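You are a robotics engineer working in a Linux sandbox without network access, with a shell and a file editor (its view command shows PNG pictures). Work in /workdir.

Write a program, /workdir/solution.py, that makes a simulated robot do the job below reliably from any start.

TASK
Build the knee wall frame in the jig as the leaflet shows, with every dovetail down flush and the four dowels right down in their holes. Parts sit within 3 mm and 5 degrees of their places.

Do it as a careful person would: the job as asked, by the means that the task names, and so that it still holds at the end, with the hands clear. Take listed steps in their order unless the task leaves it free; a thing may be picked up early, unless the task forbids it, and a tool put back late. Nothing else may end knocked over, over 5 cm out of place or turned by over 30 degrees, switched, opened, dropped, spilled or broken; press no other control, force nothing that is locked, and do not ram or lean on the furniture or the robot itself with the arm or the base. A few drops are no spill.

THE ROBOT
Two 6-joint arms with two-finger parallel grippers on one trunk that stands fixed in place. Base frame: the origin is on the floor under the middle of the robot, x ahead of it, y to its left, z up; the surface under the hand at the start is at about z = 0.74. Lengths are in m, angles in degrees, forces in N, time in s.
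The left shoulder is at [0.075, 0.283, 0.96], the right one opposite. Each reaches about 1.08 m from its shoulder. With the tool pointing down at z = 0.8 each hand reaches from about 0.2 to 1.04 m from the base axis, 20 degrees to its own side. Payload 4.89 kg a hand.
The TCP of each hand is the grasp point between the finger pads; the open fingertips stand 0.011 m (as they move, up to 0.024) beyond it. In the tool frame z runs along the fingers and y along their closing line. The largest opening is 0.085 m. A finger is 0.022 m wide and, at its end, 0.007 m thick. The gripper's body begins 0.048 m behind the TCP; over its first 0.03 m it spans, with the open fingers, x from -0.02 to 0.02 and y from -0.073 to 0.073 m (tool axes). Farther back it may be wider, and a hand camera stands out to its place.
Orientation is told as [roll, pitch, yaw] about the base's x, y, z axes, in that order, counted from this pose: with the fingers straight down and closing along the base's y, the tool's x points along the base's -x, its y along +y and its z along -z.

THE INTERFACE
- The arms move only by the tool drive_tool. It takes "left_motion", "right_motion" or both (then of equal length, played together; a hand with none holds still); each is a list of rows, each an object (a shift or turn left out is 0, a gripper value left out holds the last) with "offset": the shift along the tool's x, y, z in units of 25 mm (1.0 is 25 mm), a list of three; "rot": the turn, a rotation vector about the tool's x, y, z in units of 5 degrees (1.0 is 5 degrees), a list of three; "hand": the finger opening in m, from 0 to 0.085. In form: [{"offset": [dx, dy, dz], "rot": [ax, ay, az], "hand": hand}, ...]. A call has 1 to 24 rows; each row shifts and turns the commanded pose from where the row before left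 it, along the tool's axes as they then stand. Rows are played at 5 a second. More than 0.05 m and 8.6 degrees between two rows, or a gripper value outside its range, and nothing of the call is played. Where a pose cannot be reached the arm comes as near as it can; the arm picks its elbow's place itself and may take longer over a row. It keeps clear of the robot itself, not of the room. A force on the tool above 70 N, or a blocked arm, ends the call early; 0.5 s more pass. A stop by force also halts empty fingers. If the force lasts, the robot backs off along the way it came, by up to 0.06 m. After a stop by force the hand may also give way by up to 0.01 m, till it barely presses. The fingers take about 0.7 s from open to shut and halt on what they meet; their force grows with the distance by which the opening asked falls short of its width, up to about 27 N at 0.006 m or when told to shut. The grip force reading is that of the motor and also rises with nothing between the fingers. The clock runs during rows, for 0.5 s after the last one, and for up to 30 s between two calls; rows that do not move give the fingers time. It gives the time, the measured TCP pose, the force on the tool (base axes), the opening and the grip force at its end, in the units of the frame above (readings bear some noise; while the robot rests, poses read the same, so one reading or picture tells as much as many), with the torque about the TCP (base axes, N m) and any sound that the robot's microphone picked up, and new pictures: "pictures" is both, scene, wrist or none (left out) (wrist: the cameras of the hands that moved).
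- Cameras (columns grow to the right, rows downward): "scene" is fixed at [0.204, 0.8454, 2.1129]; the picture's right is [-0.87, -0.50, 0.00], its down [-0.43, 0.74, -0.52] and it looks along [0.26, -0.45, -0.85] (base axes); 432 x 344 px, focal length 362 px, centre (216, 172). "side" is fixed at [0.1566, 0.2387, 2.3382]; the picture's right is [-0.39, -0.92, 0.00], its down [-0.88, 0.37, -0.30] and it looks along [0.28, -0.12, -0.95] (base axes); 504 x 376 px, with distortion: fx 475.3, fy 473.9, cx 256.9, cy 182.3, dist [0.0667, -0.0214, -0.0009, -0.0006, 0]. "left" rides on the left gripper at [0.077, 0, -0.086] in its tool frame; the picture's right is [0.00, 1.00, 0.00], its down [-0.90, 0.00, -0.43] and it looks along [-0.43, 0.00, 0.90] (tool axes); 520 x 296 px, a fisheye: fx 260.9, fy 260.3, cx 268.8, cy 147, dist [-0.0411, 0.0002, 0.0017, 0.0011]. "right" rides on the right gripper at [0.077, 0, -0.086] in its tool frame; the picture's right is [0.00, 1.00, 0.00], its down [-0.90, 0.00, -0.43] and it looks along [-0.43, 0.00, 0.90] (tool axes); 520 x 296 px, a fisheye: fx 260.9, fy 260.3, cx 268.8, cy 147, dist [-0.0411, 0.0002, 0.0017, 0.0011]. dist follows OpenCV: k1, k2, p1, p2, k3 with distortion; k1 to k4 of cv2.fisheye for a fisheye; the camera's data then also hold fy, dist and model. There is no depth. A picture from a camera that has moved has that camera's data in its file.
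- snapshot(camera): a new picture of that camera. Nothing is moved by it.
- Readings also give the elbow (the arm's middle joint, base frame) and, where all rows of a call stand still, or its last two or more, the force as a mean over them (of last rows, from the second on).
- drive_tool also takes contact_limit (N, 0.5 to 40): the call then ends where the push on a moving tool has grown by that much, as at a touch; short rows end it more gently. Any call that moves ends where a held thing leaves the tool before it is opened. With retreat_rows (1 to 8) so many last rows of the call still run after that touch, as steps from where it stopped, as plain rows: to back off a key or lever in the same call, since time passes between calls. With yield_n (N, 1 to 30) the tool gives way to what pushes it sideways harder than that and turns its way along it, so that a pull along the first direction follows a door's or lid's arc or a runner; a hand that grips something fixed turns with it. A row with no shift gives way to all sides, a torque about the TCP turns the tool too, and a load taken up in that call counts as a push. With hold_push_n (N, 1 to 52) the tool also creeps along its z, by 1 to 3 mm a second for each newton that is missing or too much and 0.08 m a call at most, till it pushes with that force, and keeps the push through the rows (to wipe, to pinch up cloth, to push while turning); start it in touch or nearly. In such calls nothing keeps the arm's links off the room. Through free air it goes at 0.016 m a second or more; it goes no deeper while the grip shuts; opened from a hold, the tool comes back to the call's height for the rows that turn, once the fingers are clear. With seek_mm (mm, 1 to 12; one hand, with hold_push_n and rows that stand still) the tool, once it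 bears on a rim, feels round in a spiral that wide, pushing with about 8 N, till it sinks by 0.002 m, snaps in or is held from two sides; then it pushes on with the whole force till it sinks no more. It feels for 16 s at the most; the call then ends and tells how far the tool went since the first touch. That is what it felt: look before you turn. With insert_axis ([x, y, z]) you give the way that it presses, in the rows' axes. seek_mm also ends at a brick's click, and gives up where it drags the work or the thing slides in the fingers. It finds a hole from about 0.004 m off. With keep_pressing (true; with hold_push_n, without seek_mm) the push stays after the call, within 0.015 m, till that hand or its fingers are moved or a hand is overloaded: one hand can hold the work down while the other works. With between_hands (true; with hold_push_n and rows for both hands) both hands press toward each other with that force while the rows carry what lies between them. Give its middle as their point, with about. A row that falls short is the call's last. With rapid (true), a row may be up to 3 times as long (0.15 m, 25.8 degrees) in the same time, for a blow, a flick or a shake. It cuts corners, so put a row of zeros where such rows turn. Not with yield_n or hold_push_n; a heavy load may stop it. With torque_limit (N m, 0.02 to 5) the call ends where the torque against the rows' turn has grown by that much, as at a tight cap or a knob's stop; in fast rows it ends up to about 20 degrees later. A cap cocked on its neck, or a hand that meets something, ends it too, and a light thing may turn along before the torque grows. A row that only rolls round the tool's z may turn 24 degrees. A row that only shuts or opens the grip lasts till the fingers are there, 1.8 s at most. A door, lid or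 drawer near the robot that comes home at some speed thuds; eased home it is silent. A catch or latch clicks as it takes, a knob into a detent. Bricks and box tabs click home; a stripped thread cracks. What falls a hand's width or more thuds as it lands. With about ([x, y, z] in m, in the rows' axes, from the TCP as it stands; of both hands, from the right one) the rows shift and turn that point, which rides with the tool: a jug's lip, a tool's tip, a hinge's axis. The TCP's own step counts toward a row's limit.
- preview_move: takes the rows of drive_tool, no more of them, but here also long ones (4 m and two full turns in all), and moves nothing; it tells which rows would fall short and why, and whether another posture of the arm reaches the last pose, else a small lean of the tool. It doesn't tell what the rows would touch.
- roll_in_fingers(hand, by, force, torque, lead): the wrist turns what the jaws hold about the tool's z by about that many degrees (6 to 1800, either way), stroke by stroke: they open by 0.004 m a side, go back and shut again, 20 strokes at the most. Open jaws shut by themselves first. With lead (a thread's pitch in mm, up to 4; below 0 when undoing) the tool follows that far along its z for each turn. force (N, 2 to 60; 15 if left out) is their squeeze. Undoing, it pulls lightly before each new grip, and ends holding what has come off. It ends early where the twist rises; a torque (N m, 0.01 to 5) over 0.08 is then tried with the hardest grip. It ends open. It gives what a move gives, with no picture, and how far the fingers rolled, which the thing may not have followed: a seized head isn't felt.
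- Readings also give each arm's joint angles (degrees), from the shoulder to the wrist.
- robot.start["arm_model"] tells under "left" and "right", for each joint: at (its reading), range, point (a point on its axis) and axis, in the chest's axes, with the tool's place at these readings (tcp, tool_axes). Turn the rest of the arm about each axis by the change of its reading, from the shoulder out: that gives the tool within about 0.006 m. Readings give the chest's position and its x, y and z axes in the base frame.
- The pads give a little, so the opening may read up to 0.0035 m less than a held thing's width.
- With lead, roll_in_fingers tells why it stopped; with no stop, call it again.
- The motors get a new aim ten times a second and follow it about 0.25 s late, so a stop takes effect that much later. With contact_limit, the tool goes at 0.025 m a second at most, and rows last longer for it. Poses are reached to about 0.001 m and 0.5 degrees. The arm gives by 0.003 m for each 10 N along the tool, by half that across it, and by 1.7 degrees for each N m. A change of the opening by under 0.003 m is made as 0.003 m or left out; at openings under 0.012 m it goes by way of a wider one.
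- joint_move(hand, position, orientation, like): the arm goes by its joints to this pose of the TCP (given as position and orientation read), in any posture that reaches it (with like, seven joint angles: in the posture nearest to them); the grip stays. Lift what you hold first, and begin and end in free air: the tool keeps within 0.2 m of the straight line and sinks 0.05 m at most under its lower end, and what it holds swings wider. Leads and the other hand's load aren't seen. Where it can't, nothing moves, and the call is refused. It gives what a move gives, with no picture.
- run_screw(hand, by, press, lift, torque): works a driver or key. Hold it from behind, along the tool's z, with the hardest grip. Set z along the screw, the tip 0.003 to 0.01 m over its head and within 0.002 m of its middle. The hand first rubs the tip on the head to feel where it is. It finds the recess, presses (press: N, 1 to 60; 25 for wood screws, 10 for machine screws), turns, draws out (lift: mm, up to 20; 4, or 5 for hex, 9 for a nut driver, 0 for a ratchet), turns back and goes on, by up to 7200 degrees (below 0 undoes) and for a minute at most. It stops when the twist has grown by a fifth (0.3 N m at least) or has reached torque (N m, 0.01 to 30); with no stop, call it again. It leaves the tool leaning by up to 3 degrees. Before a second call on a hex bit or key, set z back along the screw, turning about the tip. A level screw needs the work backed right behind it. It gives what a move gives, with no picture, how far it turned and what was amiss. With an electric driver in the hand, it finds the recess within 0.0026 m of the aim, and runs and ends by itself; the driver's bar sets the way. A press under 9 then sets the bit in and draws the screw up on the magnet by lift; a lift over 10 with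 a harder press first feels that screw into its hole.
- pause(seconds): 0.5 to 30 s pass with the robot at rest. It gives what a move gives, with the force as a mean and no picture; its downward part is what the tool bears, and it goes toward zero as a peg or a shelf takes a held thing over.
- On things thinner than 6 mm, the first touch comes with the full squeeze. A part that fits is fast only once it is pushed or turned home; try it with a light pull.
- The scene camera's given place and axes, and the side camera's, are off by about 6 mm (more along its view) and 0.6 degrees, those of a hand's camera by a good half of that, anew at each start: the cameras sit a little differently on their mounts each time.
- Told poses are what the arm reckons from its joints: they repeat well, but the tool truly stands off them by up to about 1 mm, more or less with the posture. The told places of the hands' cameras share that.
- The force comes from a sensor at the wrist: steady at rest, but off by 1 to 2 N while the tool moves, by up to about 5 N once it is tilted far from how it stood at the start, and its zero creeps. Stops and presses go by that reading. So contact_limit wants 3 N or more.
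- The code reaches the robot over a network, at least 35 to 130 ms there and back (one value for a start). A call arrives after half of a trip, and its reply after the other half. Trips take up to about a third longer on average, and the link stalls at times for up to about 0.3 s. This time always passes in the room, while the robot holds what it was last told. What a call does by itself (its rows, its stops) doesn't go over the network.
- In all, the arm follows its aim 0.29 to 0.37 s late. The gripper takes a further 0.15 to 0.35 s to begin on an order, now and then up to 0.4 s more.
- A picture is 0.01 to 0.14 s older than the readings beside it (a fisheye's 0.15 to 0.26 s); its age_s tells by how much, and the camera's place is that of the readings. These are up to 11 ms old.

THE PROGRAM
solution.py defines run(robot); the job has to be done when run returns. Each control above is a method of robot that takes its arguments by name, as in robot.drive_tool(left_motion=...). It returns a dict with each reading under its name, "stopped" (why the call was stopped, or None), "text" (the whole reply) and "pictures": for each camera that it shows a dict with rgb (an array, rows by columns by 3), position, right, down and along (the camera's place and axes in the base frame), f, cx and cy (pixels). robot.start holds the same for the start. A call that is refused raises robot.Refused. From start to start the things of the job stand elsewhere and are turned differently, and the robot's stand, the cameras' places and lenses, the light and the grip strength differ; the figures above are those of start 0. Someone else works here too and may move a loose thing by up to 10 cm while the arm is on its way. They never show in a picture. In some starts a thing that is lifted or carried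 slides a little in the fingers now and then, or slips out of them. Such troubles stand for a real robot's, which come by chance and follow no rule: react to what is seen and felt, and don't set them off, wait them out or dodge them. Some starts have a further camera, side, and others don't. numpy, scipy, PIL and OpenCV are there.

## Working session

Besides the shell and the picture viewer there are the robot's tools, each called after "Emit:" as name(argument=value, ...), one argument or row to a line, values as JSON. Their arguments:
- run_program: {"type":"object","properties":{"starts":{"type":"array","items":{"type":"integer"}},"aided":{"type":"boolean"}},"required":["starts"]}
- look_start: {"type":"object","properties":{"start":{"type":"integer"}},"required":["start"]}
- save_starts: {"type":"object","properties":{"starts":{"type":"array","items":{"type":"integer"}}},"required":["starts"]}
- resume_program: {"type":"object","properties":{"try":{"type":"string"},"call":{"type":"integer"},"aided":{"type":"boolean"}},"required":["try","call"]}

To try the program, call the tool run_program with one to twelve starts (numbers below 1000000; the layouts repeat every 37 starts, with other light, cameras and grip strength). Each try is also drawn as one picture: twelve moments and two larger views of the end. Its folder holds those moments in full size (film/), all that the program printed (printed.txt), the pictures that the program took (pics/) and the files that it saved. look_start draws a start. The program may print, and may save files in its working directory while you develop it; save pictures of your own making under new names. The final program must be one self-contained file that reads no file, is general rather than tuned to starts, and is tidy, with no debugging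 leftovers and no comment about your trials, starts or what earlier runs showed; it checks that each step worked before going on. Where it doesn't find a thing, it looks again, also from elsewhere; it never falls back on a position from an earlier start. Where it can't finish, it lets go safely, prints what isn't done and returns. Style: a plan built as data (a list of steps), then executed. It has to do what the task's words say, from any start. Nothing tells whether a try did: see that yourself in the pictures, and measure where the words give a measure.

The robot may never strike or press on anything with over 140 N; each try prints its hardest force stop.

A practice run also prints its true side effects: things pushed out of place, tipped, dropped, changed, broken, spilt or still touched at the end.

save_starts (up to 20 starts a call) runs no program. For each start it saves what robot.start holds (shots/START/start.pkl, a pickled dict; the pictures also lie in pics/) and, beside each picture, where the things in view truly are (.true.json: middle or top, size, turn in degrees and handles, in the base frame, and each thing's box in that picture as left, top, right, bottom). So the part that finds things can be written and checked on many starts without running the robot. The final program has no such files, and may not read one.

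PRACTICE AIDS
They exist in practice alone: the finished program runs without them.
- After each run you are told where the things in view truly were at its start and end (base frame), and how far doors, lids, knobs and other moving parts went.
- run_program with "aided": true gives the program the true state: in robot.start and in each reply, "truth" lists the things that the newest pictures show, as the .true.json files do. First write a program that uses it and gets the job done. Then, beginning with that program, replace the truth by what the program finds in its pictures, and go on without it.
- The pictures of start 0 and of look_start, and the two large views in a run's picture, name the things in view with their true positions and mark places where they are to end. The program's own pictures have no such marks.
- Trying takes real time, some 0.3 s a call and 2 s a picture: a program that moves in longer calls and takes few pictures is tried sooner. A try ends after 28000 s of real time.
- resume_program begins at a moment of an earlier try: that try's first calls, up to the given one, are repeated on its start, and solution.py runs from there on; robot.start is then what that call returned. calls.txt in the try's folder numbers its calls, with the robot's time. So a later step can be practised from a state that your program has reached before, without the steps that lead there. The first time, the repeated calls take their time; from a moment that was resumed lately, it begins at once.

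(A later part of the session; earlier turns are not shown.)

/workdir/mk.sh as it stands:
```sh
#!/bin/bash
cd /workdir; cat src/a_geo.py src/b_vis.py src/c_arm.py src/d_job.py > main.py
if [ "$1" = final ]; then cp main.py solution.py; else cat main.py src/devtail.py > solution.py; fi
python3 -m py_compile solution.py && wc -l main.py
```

```bash
cd /workdir; sed -n 290,472p src/d_job.py
```

```text
    error = apply(matrix, ends) - apply(seat, ends)
    return np.abs(error[:, :2]).max() < 0.004 and min(np.abs(error[:, 2]).max(), abs(error[:, 2].sum())) < 0.003


# ---------------------------------------------------------------- the job

class Builder:
    def __init__(self, robot, plan):
        reply = dict(robot.start)
        self.arms = [Arm(robot, name, reply) for name in ("right", "left")]
        self.bench, self.todo, self.carrying = Bench(self.arms), list(plan), None
        self.leads, self.searches = [], 0

    # Getting about

    def travel(self, arm, goal, opening=None):
        """Goes straight to the goal, or by way of places nearer to the robot if the leaflet or the reach demands."""
        points, route = hand_points(WIDE_OPEN), self.carrying
        if route and route.arm is arm:
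            points = np.vstack([points, apply(route.grip, bulk(route.shape))])
        else:
            arm.rise()
        for limit in (2, 0.85, 0.78, 0.7, 0.62, 0.54):
            goals = [pose(x=limit - tool[0, 3]) @ tool for tool in (arm.tool, goal) if tool[0, 3] > limit] + [goal]
            path = arm.path(goals, 0.04)[1:-1]
            if all(self.bench.clears_leaflet(tool, points) for tool in path) and arm.reaches(*path):
                break
        arm.move(*goals, stride=0.03 if route else 0.04, opening=opening)

    def park(self, arm):
        goal = pose(0.35, 0.62 * arm.side, 1.1) @ FINGERS_DOWN
        if np.linalg.norm(arm.tool[:3, 3] - goal[:3, 3]) > 0.03:
            self.travel(arm, goal)

    def use(self, arm):
        for other in self.arms:
            if other is not arm:
                self.park(other)
        return arm

    def arm_for(self, site):
        return self.arms[int(site[1] > 0)]

    def look_from(self, arm, tool):
        self.travel(self.use(arm), tool, WIDE_OPEN)
        return arm.look()

    # Finding things

    def sweep(self, arm):
        """Pictures of the jig and of the arm's own side of the table."""
        side, middle = arm.side, 0.05 + 0.45 * arm.side
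        stations = [(0.55, 0.05 + 0.1 * side, 1.24, 0, 20), (0.72, middle - 0.16 * side, 1.2, 0, 0),
                    (0.72, middle + 0.1 * side, 1.2, 0, 5), (0.65, middle - 0.05 * side, 1.15, 0, 20),
                    (0.45, middle + 0.18 * side, 1.22, 0, 15), (0.42, middle - 0.1 * side, 1.22, 0, 20),
                    (0.62, middle - 0.05 * side, 1.15, 90 * side, 15)]
        views = [self.look_from(arm, camera_at(*station)) for station in stations]
        arm.camera.grey = table_grey(views)
        return views

    def study_jig(self, arm):
        """Close pictures of the stops from opposite sides, which show up the camera's mounting error."""
        views = []
        for x, yaws in ((-0.181, (90, -90)), (0.181, (-90, 90))):
            x, y, _ = apply(self.bench.jig.pose, (x, 0.19 * arm.side, 0))
            views += [self.look_from(arm, camera_at(x, y - 0.077 * np.sign(yaw), 1.0, yaw, 5)) for yaw in yaws]
        return views

    def survey(self):
        bench, views = self.bench, []
        bench.jig = None
        for arm in self.arms:
            views += self.sweep(arm)
            bench.jig = bench.jig or find_jig(views)
            if bench.jig:
                views += self.study_jig(arm)
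        if not bench.jig:
            raise Setback("the jig is not to be seen")
        fit(views, [bench.jig], (12, 8, 8, 6, 4, 3, 2), calibrate=True)
        grid = Grid((0.72, 0.03), (0.5, 0.87))
        timbers = find_timbers(views, grid, [step.shape for step in self.todo if step.shape is not DOWEL], [])
        fit(views, [bench.jig] + timbers, (4, 3, 2, 2, 2), calibrate=True)
        if min(bench.jig.support) < 0.6:
            raise Setback("the jig does not look as it should")
        bench.loose = timbers + find_racked_dowels(views, grid, timbers)
        bench.leaflet = find_leaflet(views, bench.jig)
        covered = np.vstack([apply(bench.jig.pose, JIG.points), apply(bench.leaflet.pose, 2 * LEAFLET.slope),
                             *map(footprint, bench.loose)])
        bench.bounds = covered[:, :2].min(axis=0), covered[:, :2].max(axis=0)

    def missing(self):
        return Counter(step.shape for step in self.todo) - Counter(part.shape.kind for part in self.bench.loose)

    def missing_timbers(self):
        return [shape for shape in self.missing().elements() if shape is not DOWEL]

    def stations(self, arm, site, height, yaws):
        """Tool poses round a spot from which the camera looks at it."""
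        for yaw in yaws:
            tools = (pose(site[0] - nearer, site[1], height, yaw=yaw) @ pose(-0.04) @ FINGERS_DOWN
                     for nearer in np.arange(0, 0.3, 0.04))
            yield from islice((tool for tool in tools if arm.reaches(tool)
                               and self.bench.clears_leaflet(tool, hand_points(WIDE_OPEN))), 1)

    def inspect(self, site):
        """Looks at a spot from all round for what is missing; returns spots that need a closer look."""
        bench, arm = self.bench, self.arm_for(site)
        turn = 25 * self.searches
        height = 0.96 if set(self.missing()) == {DOWEL} else 1.02
        views = [self.look_from(arm, tool) for tool in self.stations(arm, site, height, range(turn - 150, 151, 50))]
        if len(views) < 2:
            return []
        for part in [part for part in bench.loose if np.linalg.norm(part.pose[:2, 3] - site[:2]) < 0.35]:
            if not self.still_there(views, part):
                bench.loose.remove(part)
        grid, unknown = Grid(site[:2], (0.3, 0.3)), []
        if self.missing_timbers():
            bench.loose += find_timbers(views, grid, self.missing_timbers(), bench.loose + bench.placed)
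        if self.missing_timbers():
            strays, unknown = find_strays(views, grid, self.missing_timbers(), bench.things())
            bench.loose += [levelled(views, stray) for stray in strays]
        if self.missing()[DOWEL]:
            bench.loose += find_racked_dowels(views, grid, bench.loose + bench.placed)
        if self.missing()[DOWEL]:
            dowels = find_fallen_dowels(views, Grid(site[:2], (0.27, 0.27), 0.003), bench.things())
            bench.loose += dowels[:self.missing()[DOWEL]]
        return [spot for spot in unknown if np.linalg.norm((spot - site)[:2]) > 0.06]

    def still_there(self, views, part):
        """Brings the part's pose up to date, unless it is gone. Its edges are weaker among other wood."""
        seen = Thing(part.shape, part.pose, ON_THE_TABLE if abs(part.pose[2, 2]) > 0.999 else NEARLY_KNOWN)
        views = open_views(views, seen, Obstacles(self.bench.things(without=part)))
        if not views:
            return True
        fit(views, [seen], (8, 6, 4, 3, 2, 2))
        needed = (0.65, 0.65) if stands_ready(part) else (0.45, 0.3)
        if np.any(seen.support < np.array(needed)):
            return False
        part.pose = seen.pose
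        return True

    def track_down(self, step):
        """Follows up where things went astray, then the rest of the table if the step's part is missing."""
        leads, self.leads = self.leads, []
        last = leads[-1] if leads else self.bench.jig.pose[:3, 3]
        everywhere = apply(self.bench.jig.pose, list(product((-0.08, 0.22), (-0.52, -0.18, 0.18, 0.52), (0,))))
        everywhere = sorted(everywhere, key=lambda site: np.linalg.norm(site - last))
        for site in leads + everywhere * (self.searches < SEARCHES):
            if self.missing()[step.shape] or (self.missing() and any(site is lead for lead in leads)):
                for spot in self.inspect(site)[:2]:
                    if self.missing()[step.shape]:
                        self.inspect(spot)
        self.searches += bool(self.missing()[step.shape])

    # Handling a part

    def reach_for(self, route):
        """Brings the fingers to the part, after a last look at it."""
        arm, part, hold = self.use(route.arm), route.part, route.hold
        self.bench.tried[arm, hold] += 20
        self.travel(arm, backed_off(route.grasp, LOOK_BACK), hold.opening)
        if not self.still_there([arm.look()], part):
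            self.lose(part, part.pose[:3, 3])
            raise Setback(f"the {part.shape.name} is no longer where it was")
        arm.settle(backed_off(route.grasp, 0.045))
        touched = arm.feel(route.grasp, force=8 if hold.margin > 0 else 15, stride=0.005)
        if touched and np.linalg.norm((arm.tool - route.grasp)[:3, 3]) > 0.002 - min(hold.margin, 0):
            self.lose(part, part.pose[:3, 3])
            raise Setback(f"the fingers met something on the way to the {part.shape.name}")

    def grasp(self, route):
        self.reach_for(route)
        route.arm.set_fingers(0)
        self.carrying = route
        route.grip, route.bias = centred(inverse(route.arm.tool) @ route.grasp @ route.hold.grip), np.eye(4)
        self.check_hold()

    def gauge(self):
        """Measures the grip on a timber that still stands flat, which shows up the bias of such a measurement."""
        route, view = self.carrying, self.carrying.arm.look()
        seen = self.measure_grip(view, route.shape.solid)
        if not seen or np.linalg.norm(route.tip) > 10:
            self.release()
```

```bash
cd /workdir; sed -n 62,135p runs/027_start173/log.txt | cut -c1-230
```

```text
== wall plate at (+0.181, +0.000) in the jig
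   route wall  right cost 42 open 0.049 grip [-0.0 0.0 -12.0][180.0 0.0 -0.0] grasp [647.7 -298.3 791.0][-0.0 -0.0 3.2] seat [756.1 -0.4 815.0][-0.0 0.0 90.0]
#59 l t148 n3 [750.7 180.1 929.7] [0.0 5.2 90.5] F[-0.5 0.6 0.5] T[-0.05 -0.06 -0.03] g85.1  
#60 l t152 n17 [350.2 619.8 1099.6] [-0.1 -0.1 -0.1] F[-0.1 -0.4 -0.2] T[0.09 -0.02 -0.05] g85.1  
#61 r t156 n13 [648.2 -299.7 929.5] [-0.2 0.3 3.1] F[0.7 0.0 -0.5] T[0.00 0.11 -0.01] g49.2  
#62 pic right [('wall ', [0.648, -0.298, 0.772], -177.0, 0)]
   fit  wall plate moved [-0.11 -0.66 -0.00 -0.00 -0.00 -0.05] sup [1.00 1.00] [647.8 -297.6 803.0][0.0 0.0 -176.8] 
#63 r t158 n6 [648.1 -296.9 835.8] [0.2 0.1 3.1] F[0.2 0.4 0.4] T[-0.06 0.03 0.02] g49.2  
#64 r t161 n10 [648.0 -298.4 791.2] [0.2 0.0 3.1] F[0.2 0.6 -0.4] T[-0.07 0.02 0.01] g49.2 {'contact_limit': 8} 
#65 r t162 n2 [647.8 -298.2 791.3] [-0.1 -0.2 3.1] F[0.1 1.2 -0.3] T[0.04 -0.27 0.02] g38.0  
#66 pic right [('wall ', [0.648, -0.298, 0.772], -177.0, 0)]
   held Solid moved [-0.4 -0.5 0.4 0.1 -0.0 0.0] sup [1.00 0.99] [648.1 -297.7 803.4][0.2 -0.0 -176.8] tool [-0.4 0.5 -12.1][-179.9 0.2 -0.0]
   fit held wall plate moved [-0.37 0.01 0.00 0.00 -0.00 0.02] sup [1.00 0.99] [648.5 -297.7 803.0][0.0 -0.0 -176.8] tool [-0.8 0.5 -11.7][179.9 0.2 -0.0]
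#67 r t165 n5 [647.9 -298.2 821.3] [-0.2 -0.2 3.1] F[0.4 0.2 -5.0] T[-0.04 0.04 -0.02] g38.0  
#68 r t167 n5 [647.7 -298.5 888.4] [-0.2 -0.2 3.1] F[0.1 0.1 -5.7] T[-0.03 0.02 -0.03] g38.0  
#69 r t170 n14 [754.9 1.1 890.0] [-0.2 -0.1 -89.8] F[-0.5 1.0 0.2] T[-0.15 -0.07 0.00] g0.0  stopped in row 14 (right hand): the held thing left the tool; the commanded pose is now the measured one
!! Setback: the right arm was stopped: stopped in row 14 (right hand): the held thing left the tool; the commanded pose is now the measured one.
#70 r t171 n2 [754.9 1.0 890.1] [-0.2 0.0 -89.8] F[0.0 0.6 0.1] T[-0.09 -0.01 -0.01] g0.0  
#71 r t173 n2 [754.9 1.0 890.1] [-0.2 0.0 -89.8] F[0.0 0.6 0.3] T[-0.09 0.00 -0.01] g48.8  
== wall plate at (+0.181, +0.000) in the jig
   SITE [754.9 1.0 890.1]
#72 r t174 n3 [754.8 1.2 929.8] [-0.2 0.0 -89.7] F[-0.7 0.8 0.8] T[-0.11 -0.09 0.00] g48.8  
#73 r t179 n21 [348.2 -619.2 1101.0] [0.0 -0.1 -0.2] F[0.1 0.0 -0.5] T[-0.01 0.03 -0.02] g48.8  
#74 l t184 n21 [790.1 21.6 1019.1] [0.0 0.1 -149.7] F[-0.6 0.1 -0.4] T[0.00 -0.07 -0.06] g85.1  
#75 pic left [('wall ', [0.793, -0.009, 0.789], 95.0, 95)]
#76 l t187 n8 [762.1 40.4 1020.0] [0.1 0.1 -100.1] F[-0.4 0.0 0.8] T[0.01 -0.06 -0.03] g85.1  
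#77 pic left [('wall ', [0.793, -0.009, 0.789], 95.0, 95)]
#78 l t191 n8 [728.9 31.8 1019.9] [-0.1 0.2 -49.9] F[0.2 0.3 0.2] T[-0.03 0.04 -0.04] g85.1  
#79 pic left 
#80 l t194 n8 [714.5 1.3 1019.7] [0.0 0.1 -0.3] F[-0.3 -0.2 -0.2] T[0.06 -0.03 -0.02] g85.1  
#81 pic left 
#82 l t197 n8 [729.6 -30.0 1020.1] [0.0 0.0 50.2] F[-0.5 1.0 0.0] T[-0.12 -0.07 -0.03] g85.1  
#83 pic left 
#84 l t200 n8 [762.4 -37.8 1020.5] [0.0 0.0 99.9] F[-0.1 0.2 -0.6] T[-0.02 -0.01 -0.04] g85.1  
#85 pic left [('wall ', [0.793, -0.009, 0.789], 95.0, 95)]
   found wall /side[795.8 -9.9 807.2][-7.3 0.4 -84.8][0.87 0.98] unknown [] missing []
   truth {('locating d', (0.847, -0.195, 0.778), -99.0, 9), ('wall plate', (0.793, -0.009, 0.789), 95.0, 95)}
   ASIDE
   route wall /side right cost 53 open 0.074 grip [24.0 0.0 -12.0][180.0 0.0 180.0] grasp [796.5 -33.9 795.1][-7.3 0.4 -84.8] seat [600.0 -109.8 790.0][0.0 0.0 60.0]
#86 l t236 n21 [347.3 618.6 1098.3] [-0.3 -0.3 0.1] F[-0.1 -0.8 -0.1] T[0.13 -0.02 -0.05] g85.1  
#87 r t241 n21 [812.8 -32.3 932.7] [-7.6 0.6 -84.8] F[-0.3 0.9 0.1] T[-0.16 -0.03 0.01] g73.9  
#88 pic right [('wall ', [0.793, -0.009, 0.789], 95.0, 95), ('locat', [0.845, -0.063, 0.777], -90.0, 0)]
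   fit  wall plate moved [0.00 -0.63 -0.99 -0.01 0.48 0.13] sup [0.90 0.50] [795.1 -10.0 806.3][-7.3 0.9 -84.7] 
#89 r t244 n6 [801.8 -34.0 839.0] [-7.3 0.9 -84.7] F[-0.5 1.5 0.1] T[-0.22 -0.08 0.01] g73.9  
#90 r t246 n11 [796.3 -34.4 794.8] [-7.3 0.9 -84.7] F[-0.7 1.4 -0.1] T[-0.20 -0.09 0.03] g73.9 {'contact_limit': 8} 
#91 r t248 n2 [796.1 -34.4 794.7] [-7.1 0.9 -84.7] F[-1.7 0.8 0.9] T[-0.14 -0.18 0.00] g63.3  
#92 r t250 n5 [796.3 -34.5 823.7] [-7.2 0.7 -84.7] F[0.2 1.6 -5.5] T[-0.36 0.02 0.02] g63.3  
#93 r t252 n4 [796.2 -34.6 871.3] [-7.2 0.7 -84.7] F[-0.8 0.9 -6.1] T[-0.26 -0.12 0.00] g63.3  
#94 r t257 n24 [612.8 -88.0 863.3] [0.1 -0.3 59.9] F[0.2 0.5 -5.4] T[0.06 -0.05 0.01] g62.9  
#95 r t258 n1 [612.8 -88.0 863.4] [0.1 -0.3 59.9] F[-0.1 0.4 -5.7] T[0.05 -0.07 -0.02] g62.9  
#96 r t259 n2 [612.0 -88.8 850.3] [-0.2 0.1 59.9] F[0.0 0.3 -5.4] T[0.07 -0.07 0.01] g62.9  
#97 r t265 n24 [611.1 -88.8 782.1] [0.2 0.9 60.2] F[0.7 1.6 -2.5] T[-0.43 0.33 -0.02] g62.9 {'contact_limit': 11} 
#98 r t266 n3 [611.6 -88.6 780.8] [0.1 0.7 60.2] F[-3.1 1.1 6.7] T[-0.55 0.02 -0.07] g62.9 {'contact_limit': 11} 
#99 r t268 n2 [611.5 -88.6 780.8] [0.1 0.6 60.1] F[-0.3 0.7 0.0] T[-0.12 -0.05 0.01] g74.9  
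#100 r t271 n9 [611.4 -88.8 916.0] [0.4 -0.1 60.1] F[-0.1 0.1 -0.6] T[-0.02 -0.01 -0.03] g74.9  
   SITE [599.5 -109.8 792.3]
#101 r t272 n3 [611.6 -88.8 929.3] [0.4 -0.1 60.1] F[-0.3 0.2 0.2] T[-0.03 -0.03 -0.02] g74.9  
#102 r t278 n24 [630.2 -89.7 1004.2] [0.1 -0.3 -113.7] F[0.1 0.4 -0.7] T[-0.07 0.02 -0.02] g85.1  
#103 r t280 n6 [634.5 -89.0 1019.6] [0.1 -0.2 -149.9] F[0.1 0.5 -0.7] T[-0.07 0.02 -0.01] g85.1  
#104 pic right [('wall ', [0.599, -0.112, 0.771], -120.0, 90)]
#105 r t283 n8 [606.6 -70.8 1020.1] [0.2 -0.3 -100.3] F[-0.3 0.2 -0.2] T[-0.02 -0.05 -0.01] g85.1  
#106 pic right [('wall ', [0.599, -0.112, 0.771], -120.0, 90)]
#107 r t286 n8 [574.3 -79.2 1020.1] [0.3 0.1 -49.7] F[0.5 0.2 0.1] T[-0.02 0.07 -0.01] g85.1  
#108 pic right [('wall ', [0.599, -0.112, 0.771], -120.0, 90)]
#109 r t289 n8 [558.7 -110.2 1019.9] [0.2 0.3 -0.1] F[0.1 0.3 -0.9] T[-0.04 0.03 -0.02] g85.1  
#110 pic right [('wall ', [0.599, -0.112, 0.771], -120.0, 90)]
#111 r t292 n8 [573.7 -140.4 1020.2] [-0.3 0.1 50.1] F[0.0 0.7 0.3] T[-0.11 0.01 0.00] g85.1  
#112 pic right [('wall ', [0.599, -0.112, 0.771], -120.0, 90)]
#113 r t296 n8 [606.9 -148.9 1019.9] [0.0 0.1 99.9] F[0.1 0.2 -0.3] T[-0.04 0.01 0.00] g85.1  
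#114 pic right [('wall ', [0.599, -0.112, 0.771], -120.0, 90)]
#115 r t299 n8 [633.4 -130.3 1020.5] [-0.1 -0.2 150.2] F[0.5 0.1 -0.3] T[-0.03 0.08 -0.01] g85.1  
#116 pic right [('wall ', [0.599, -0.112, 0.771], -120.0, 90)]
   found wall /side[598.6 -111.6 790.0][0.0 0.0 59.9][0.92 0.99] unknown [] missing []
   truth {('locating d', (0.847, -0.195, 0.778), -99.0, 8), ('wall plate', (0.599, -0.112, 0.771), -120.0, 90)}
```

```bash
cd /workdir; grep -n "!!" runs/027_start171/log.txt; n=$(grep -n "met something" runs/027_start171/log.txt | head -1 | cut -d: -f1); sed -n $((n-10)),$((n+28))p runs/027_start171/log.txt | cut -c1-230
```

```text
368:!! Setback: the fingers met something on the way to the jack stud.
511:!! The frame is built and dowelled.
#268 pic left [('wall ', [0.756, 0.05, 0.784], 90.0, 0), ('hatch', [0.663, 0.05, 0.784], 90.0, 0), ('jack ', [0.71, 0.05, 0.783], 180.0, 0)]
   fit  jack stud moved [-0.36 -0.58 -0.43 -0.01 -0.18 0.18] sup [1.00 0.71] [709.6 50.9 814.6][-0.0 -0.2 -179.8] 
== jack stud at (-0.135, +0.000) in the jig
   route jack  right cost 19 open 0.049 grip [-0.0 0.0 -12.0][180.0 0.0 -0.0] grasp [428.3 -500.5 791.0][0.0 -0.0 -3.3] seat [440.2 50.0 815.0][0.0 0.0 -179.9]
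#269 l t603 n19 [350.2 620.0 1099.0] [-0.2 -0.1 -0.1] F[-0.2 -0.6 0.9] T[0.11 -0.06 -0.02] g48.9  
#270 r t606 n7 [428.4 -500.9 930.8] [-0.1 0.0 -3.5] F[-0.4 -0.1 -0.2] T[0.02 -0.04 0.01] g49.1  
#271 pic right [('jack ', [0.428, -0.5, 0.771], -3.0, 0)]
   fit  jack stud moved [0.02 -0.66 -0.00 0.00 -0.00 -0.09] sup [0.97 0.99] [428.3 -499.8 803.0][-0.0 -0.0 176.6] 
#272 r t608 n6 [428.2 -499.7 835.8] [0.0 0.1 -3.4] F[-0.6 0.0 -0.2] T[-0.01 -0.07 0.01] g49.1  
#273 r t610 n10 [428.0 -499.3 823.3] [0.1 0.1 -3.4] F[-0.4 -0.8 0.6] T[0.03 -0.01 0.01] g49.1 {'contact_limit': 8} stopped in row 5 (right hand): the force on the tool changed by as much as was asked; the commanded pose now lies o
!! Setback: the fingers met something on the way to the jack stud.
== jack stud at (-0.135, +0.000) in the jig
   SITE [428.3 -499.8 803.0]
#274 r t612 n5 [428.0 -499.5 930.2] [0.0 0.1 -3.5] F[-0.1 -0.2 -1.3] T[0.04 0.00 -0.01] g49.1  
#275 r t617 n21 [463.6 -479.5 1020.1] [-0.1 0.0 -149.7] F[-0.7 -0.1 -1.1] T[0.01 -0.09 -0.02] g85.3  
#276 pic right [('jack ', [0.424, -0.449, 0.771], -3.0, 0)]
#277 r t620 n8 [434.5 -460.5 1020.0] [0.1 0.0 -100.0] F[-0.2 -0.3 -0.8] T[0.05 0.00 0.00] g85.3  
#278 pic right [('jack ', [0.424, -0.449, 0.771], -3.0, 0)]
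#279 r t623 n8 [403.0 -469.4 1020.1] [-0.1 0.1 -50.2] F[-0.1 -0.1 -0.6] T[0.02 0.01 0.00] g85.3  
#280 pic right [('jack ', [0.424, -0.449, 0.771], -3.0, 0)]
#281 r t627 n8 [388.7 -499.6 1020.1] [0.0 0.3 0.1] F[-0.3 0.1 -1.1] T[-0.01 -0.01 0.00] g85.3  
#282 pic right 
#283 r t630 n8 [402.8 -531.3 1020.4] [-0.1 0.0 50.2] F[-0.2 0.5 -0.9] T[-0.09 0.00 0.00] g85.3  
#284 pic right 
#285 r t633 n8 [435.1 -539.3 1019.7] [-0.4 0.1 100.1] F[-1.0 0.0 -0.6] T[-0.01 -0.12 0.01] g85.3  
#286 pic right 
#287 r t640 n24 [405.7 -527.3 1019.6] [-0.4 0.3 -77.2] F[-0.5 -0.2 -0.7] T[0.03 -0.05 0.01] g85.3  
#288 r t644 n19 [383.0 -519.7 1019.5] [-0.2 -0.3 150.2] F[-0.3 0.1 -0.5] T[-0.02 -0.04 0.01] g85.3  
#289 pic right 
   found jack [423.6 -448.8 803.0][-0.0 0.0 -2.8][1.00 1.00] unknown [] missing []
   route jack  right cost 18 open 0.049 grip [-0.0 0.0 -12.0][180.0 0.0 180.0] grasp [423.6 -448.8 791.0][-0.0 0.0 -2.8] seat [440.2 50.0 815.0][-0.0 -0.0 0.1]
#290 r t651 n24 [418.5 -458.9 942.7] [-0.4 0.0 -32.7] F[-1.0 -0.3 -0.5] T[0.03 -0.12 0.01] g49.1  
#291 r t653 n5 [423.9 -448.5 929.7] [-0.4 0.1 -3.3] F[-0.8 0.0 -0.4] T[-0.02 -0.10 0.00] g49.1  
#292 pic right [('jack ', [0.424, -0.449, 0.771], -3.0, 0)]
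   fit  jack stud moved [0.53 -0.19 -0.00 0.00 0.00 0.01] sup [1.00 0.99] [424.1 -449.0 803.0][-0.0 0.0 -2.8] 
#293 r t656 n6 [424.5 -448.7 835.8] [0.1 0.2 -2.4] F[-0.7 0.1 -0.2] T[-0.01 -0.08 0.01] g49.1  
#294 r t657 n2 [423.4 -449.3 835.9] [-0.2 -0.2 -3.0] F[-0.8 0.1 -0.1] T[-0.02 -0.09 0.00] g49.1  
#295 r t660 n10 [425.0 -448.8 790.9] [0.5 -0.1 -2.9] F[-0.8 0.1 0.3] T[-0.03 -0.11 0.01] g49.1 {'contact_limit': 8} 
#296 r t662 n2 [425.0 -448.8 791.0] [0.5 -0.1 -2.9] F[-0.7 0.0 0.0] T[-0.02 -0.08 0.00] g37.9  
```

```bash
cd /workdir; rm -rf old/src_v8; cp -r src old/src_v8; ./mk.sh final; cmp main.py solution.py && echo same; grep -n "open(\|pickle\|truth\|import " solution.py; sed -n 1,40p solution.py
```

```text
2035 main.py
same
7:from collections import Counter
8:from copy import copy
9:from dataclasses import dataclass, replace
10:from functools import cache, cached_property
11:from itertools import combinations, islice, product
13:import cv2
14:import numpy as np
15:from scipy import ndimage
16:from scipy.spatial.transform import Rotation
"""Builds the dovetailed knee wall frame in its jig and sets its four dowels.

Everything is found and measured with the two hand cameras, by fitting the known shapes of the
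things to the edges in the pictures. Poses are 4 x 4 matrices, lengths are in m and angles in
degrees. A thing's origin is the middle of its top, with x along it and z up.
"""
from collections import Counter
from copy import copy
from dataclasses import dataclass, replace
from functools import cache, cached_property
from itertools import combinations, islice, product

import cv2
import numpy as np
from scipy import ndimage
from scipy.spatial.transform import Rotation

TABLE = 0.74
WIDTH, HEIGHT, TAIL = 0.038, 0.063, 0.0145
BOARD = TABLE + 0.012
FRAME_TOP = BOARD + HEIGHT
DOWEL_RADIUS, DOWEL_LENGTH, DOWEL_CHAMFER = 0.006, 0.065, 0.002
HOLE_RADIUS, HOLE_DEPTH = 0.0064, 0.040
RACKED_DOWEL_TOP = TABLE + 0.070
WIDE_OPEN = 0.085
TRAVEL_HEIGHT = TABLE + 0.19
HAND_LENGTH, FULL_STRETCH, LOWEST_WRIST, NEAREST_WRIST = 0.249, 0.93, TABLE + 0.12, 0.28
LOOK_BACK = 0.14
ROLL_ANGLE, MOST_TIP = 64, 30
ATTEMPTS, SEARCHES = 10, 2


# ---------------------------------------------------------------- poses

def pose(x=0.0, y=0.0, z=0.0, roll=0.0, pitch=0.0, yaw=0.0):
    return compose(Rotation.from_euler("xyz", [roll, pitch, yaw], degrees=True).as_matrix(), (x, y, z))


def compose(rotation, position):
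    matrix = np.eye(4)
```

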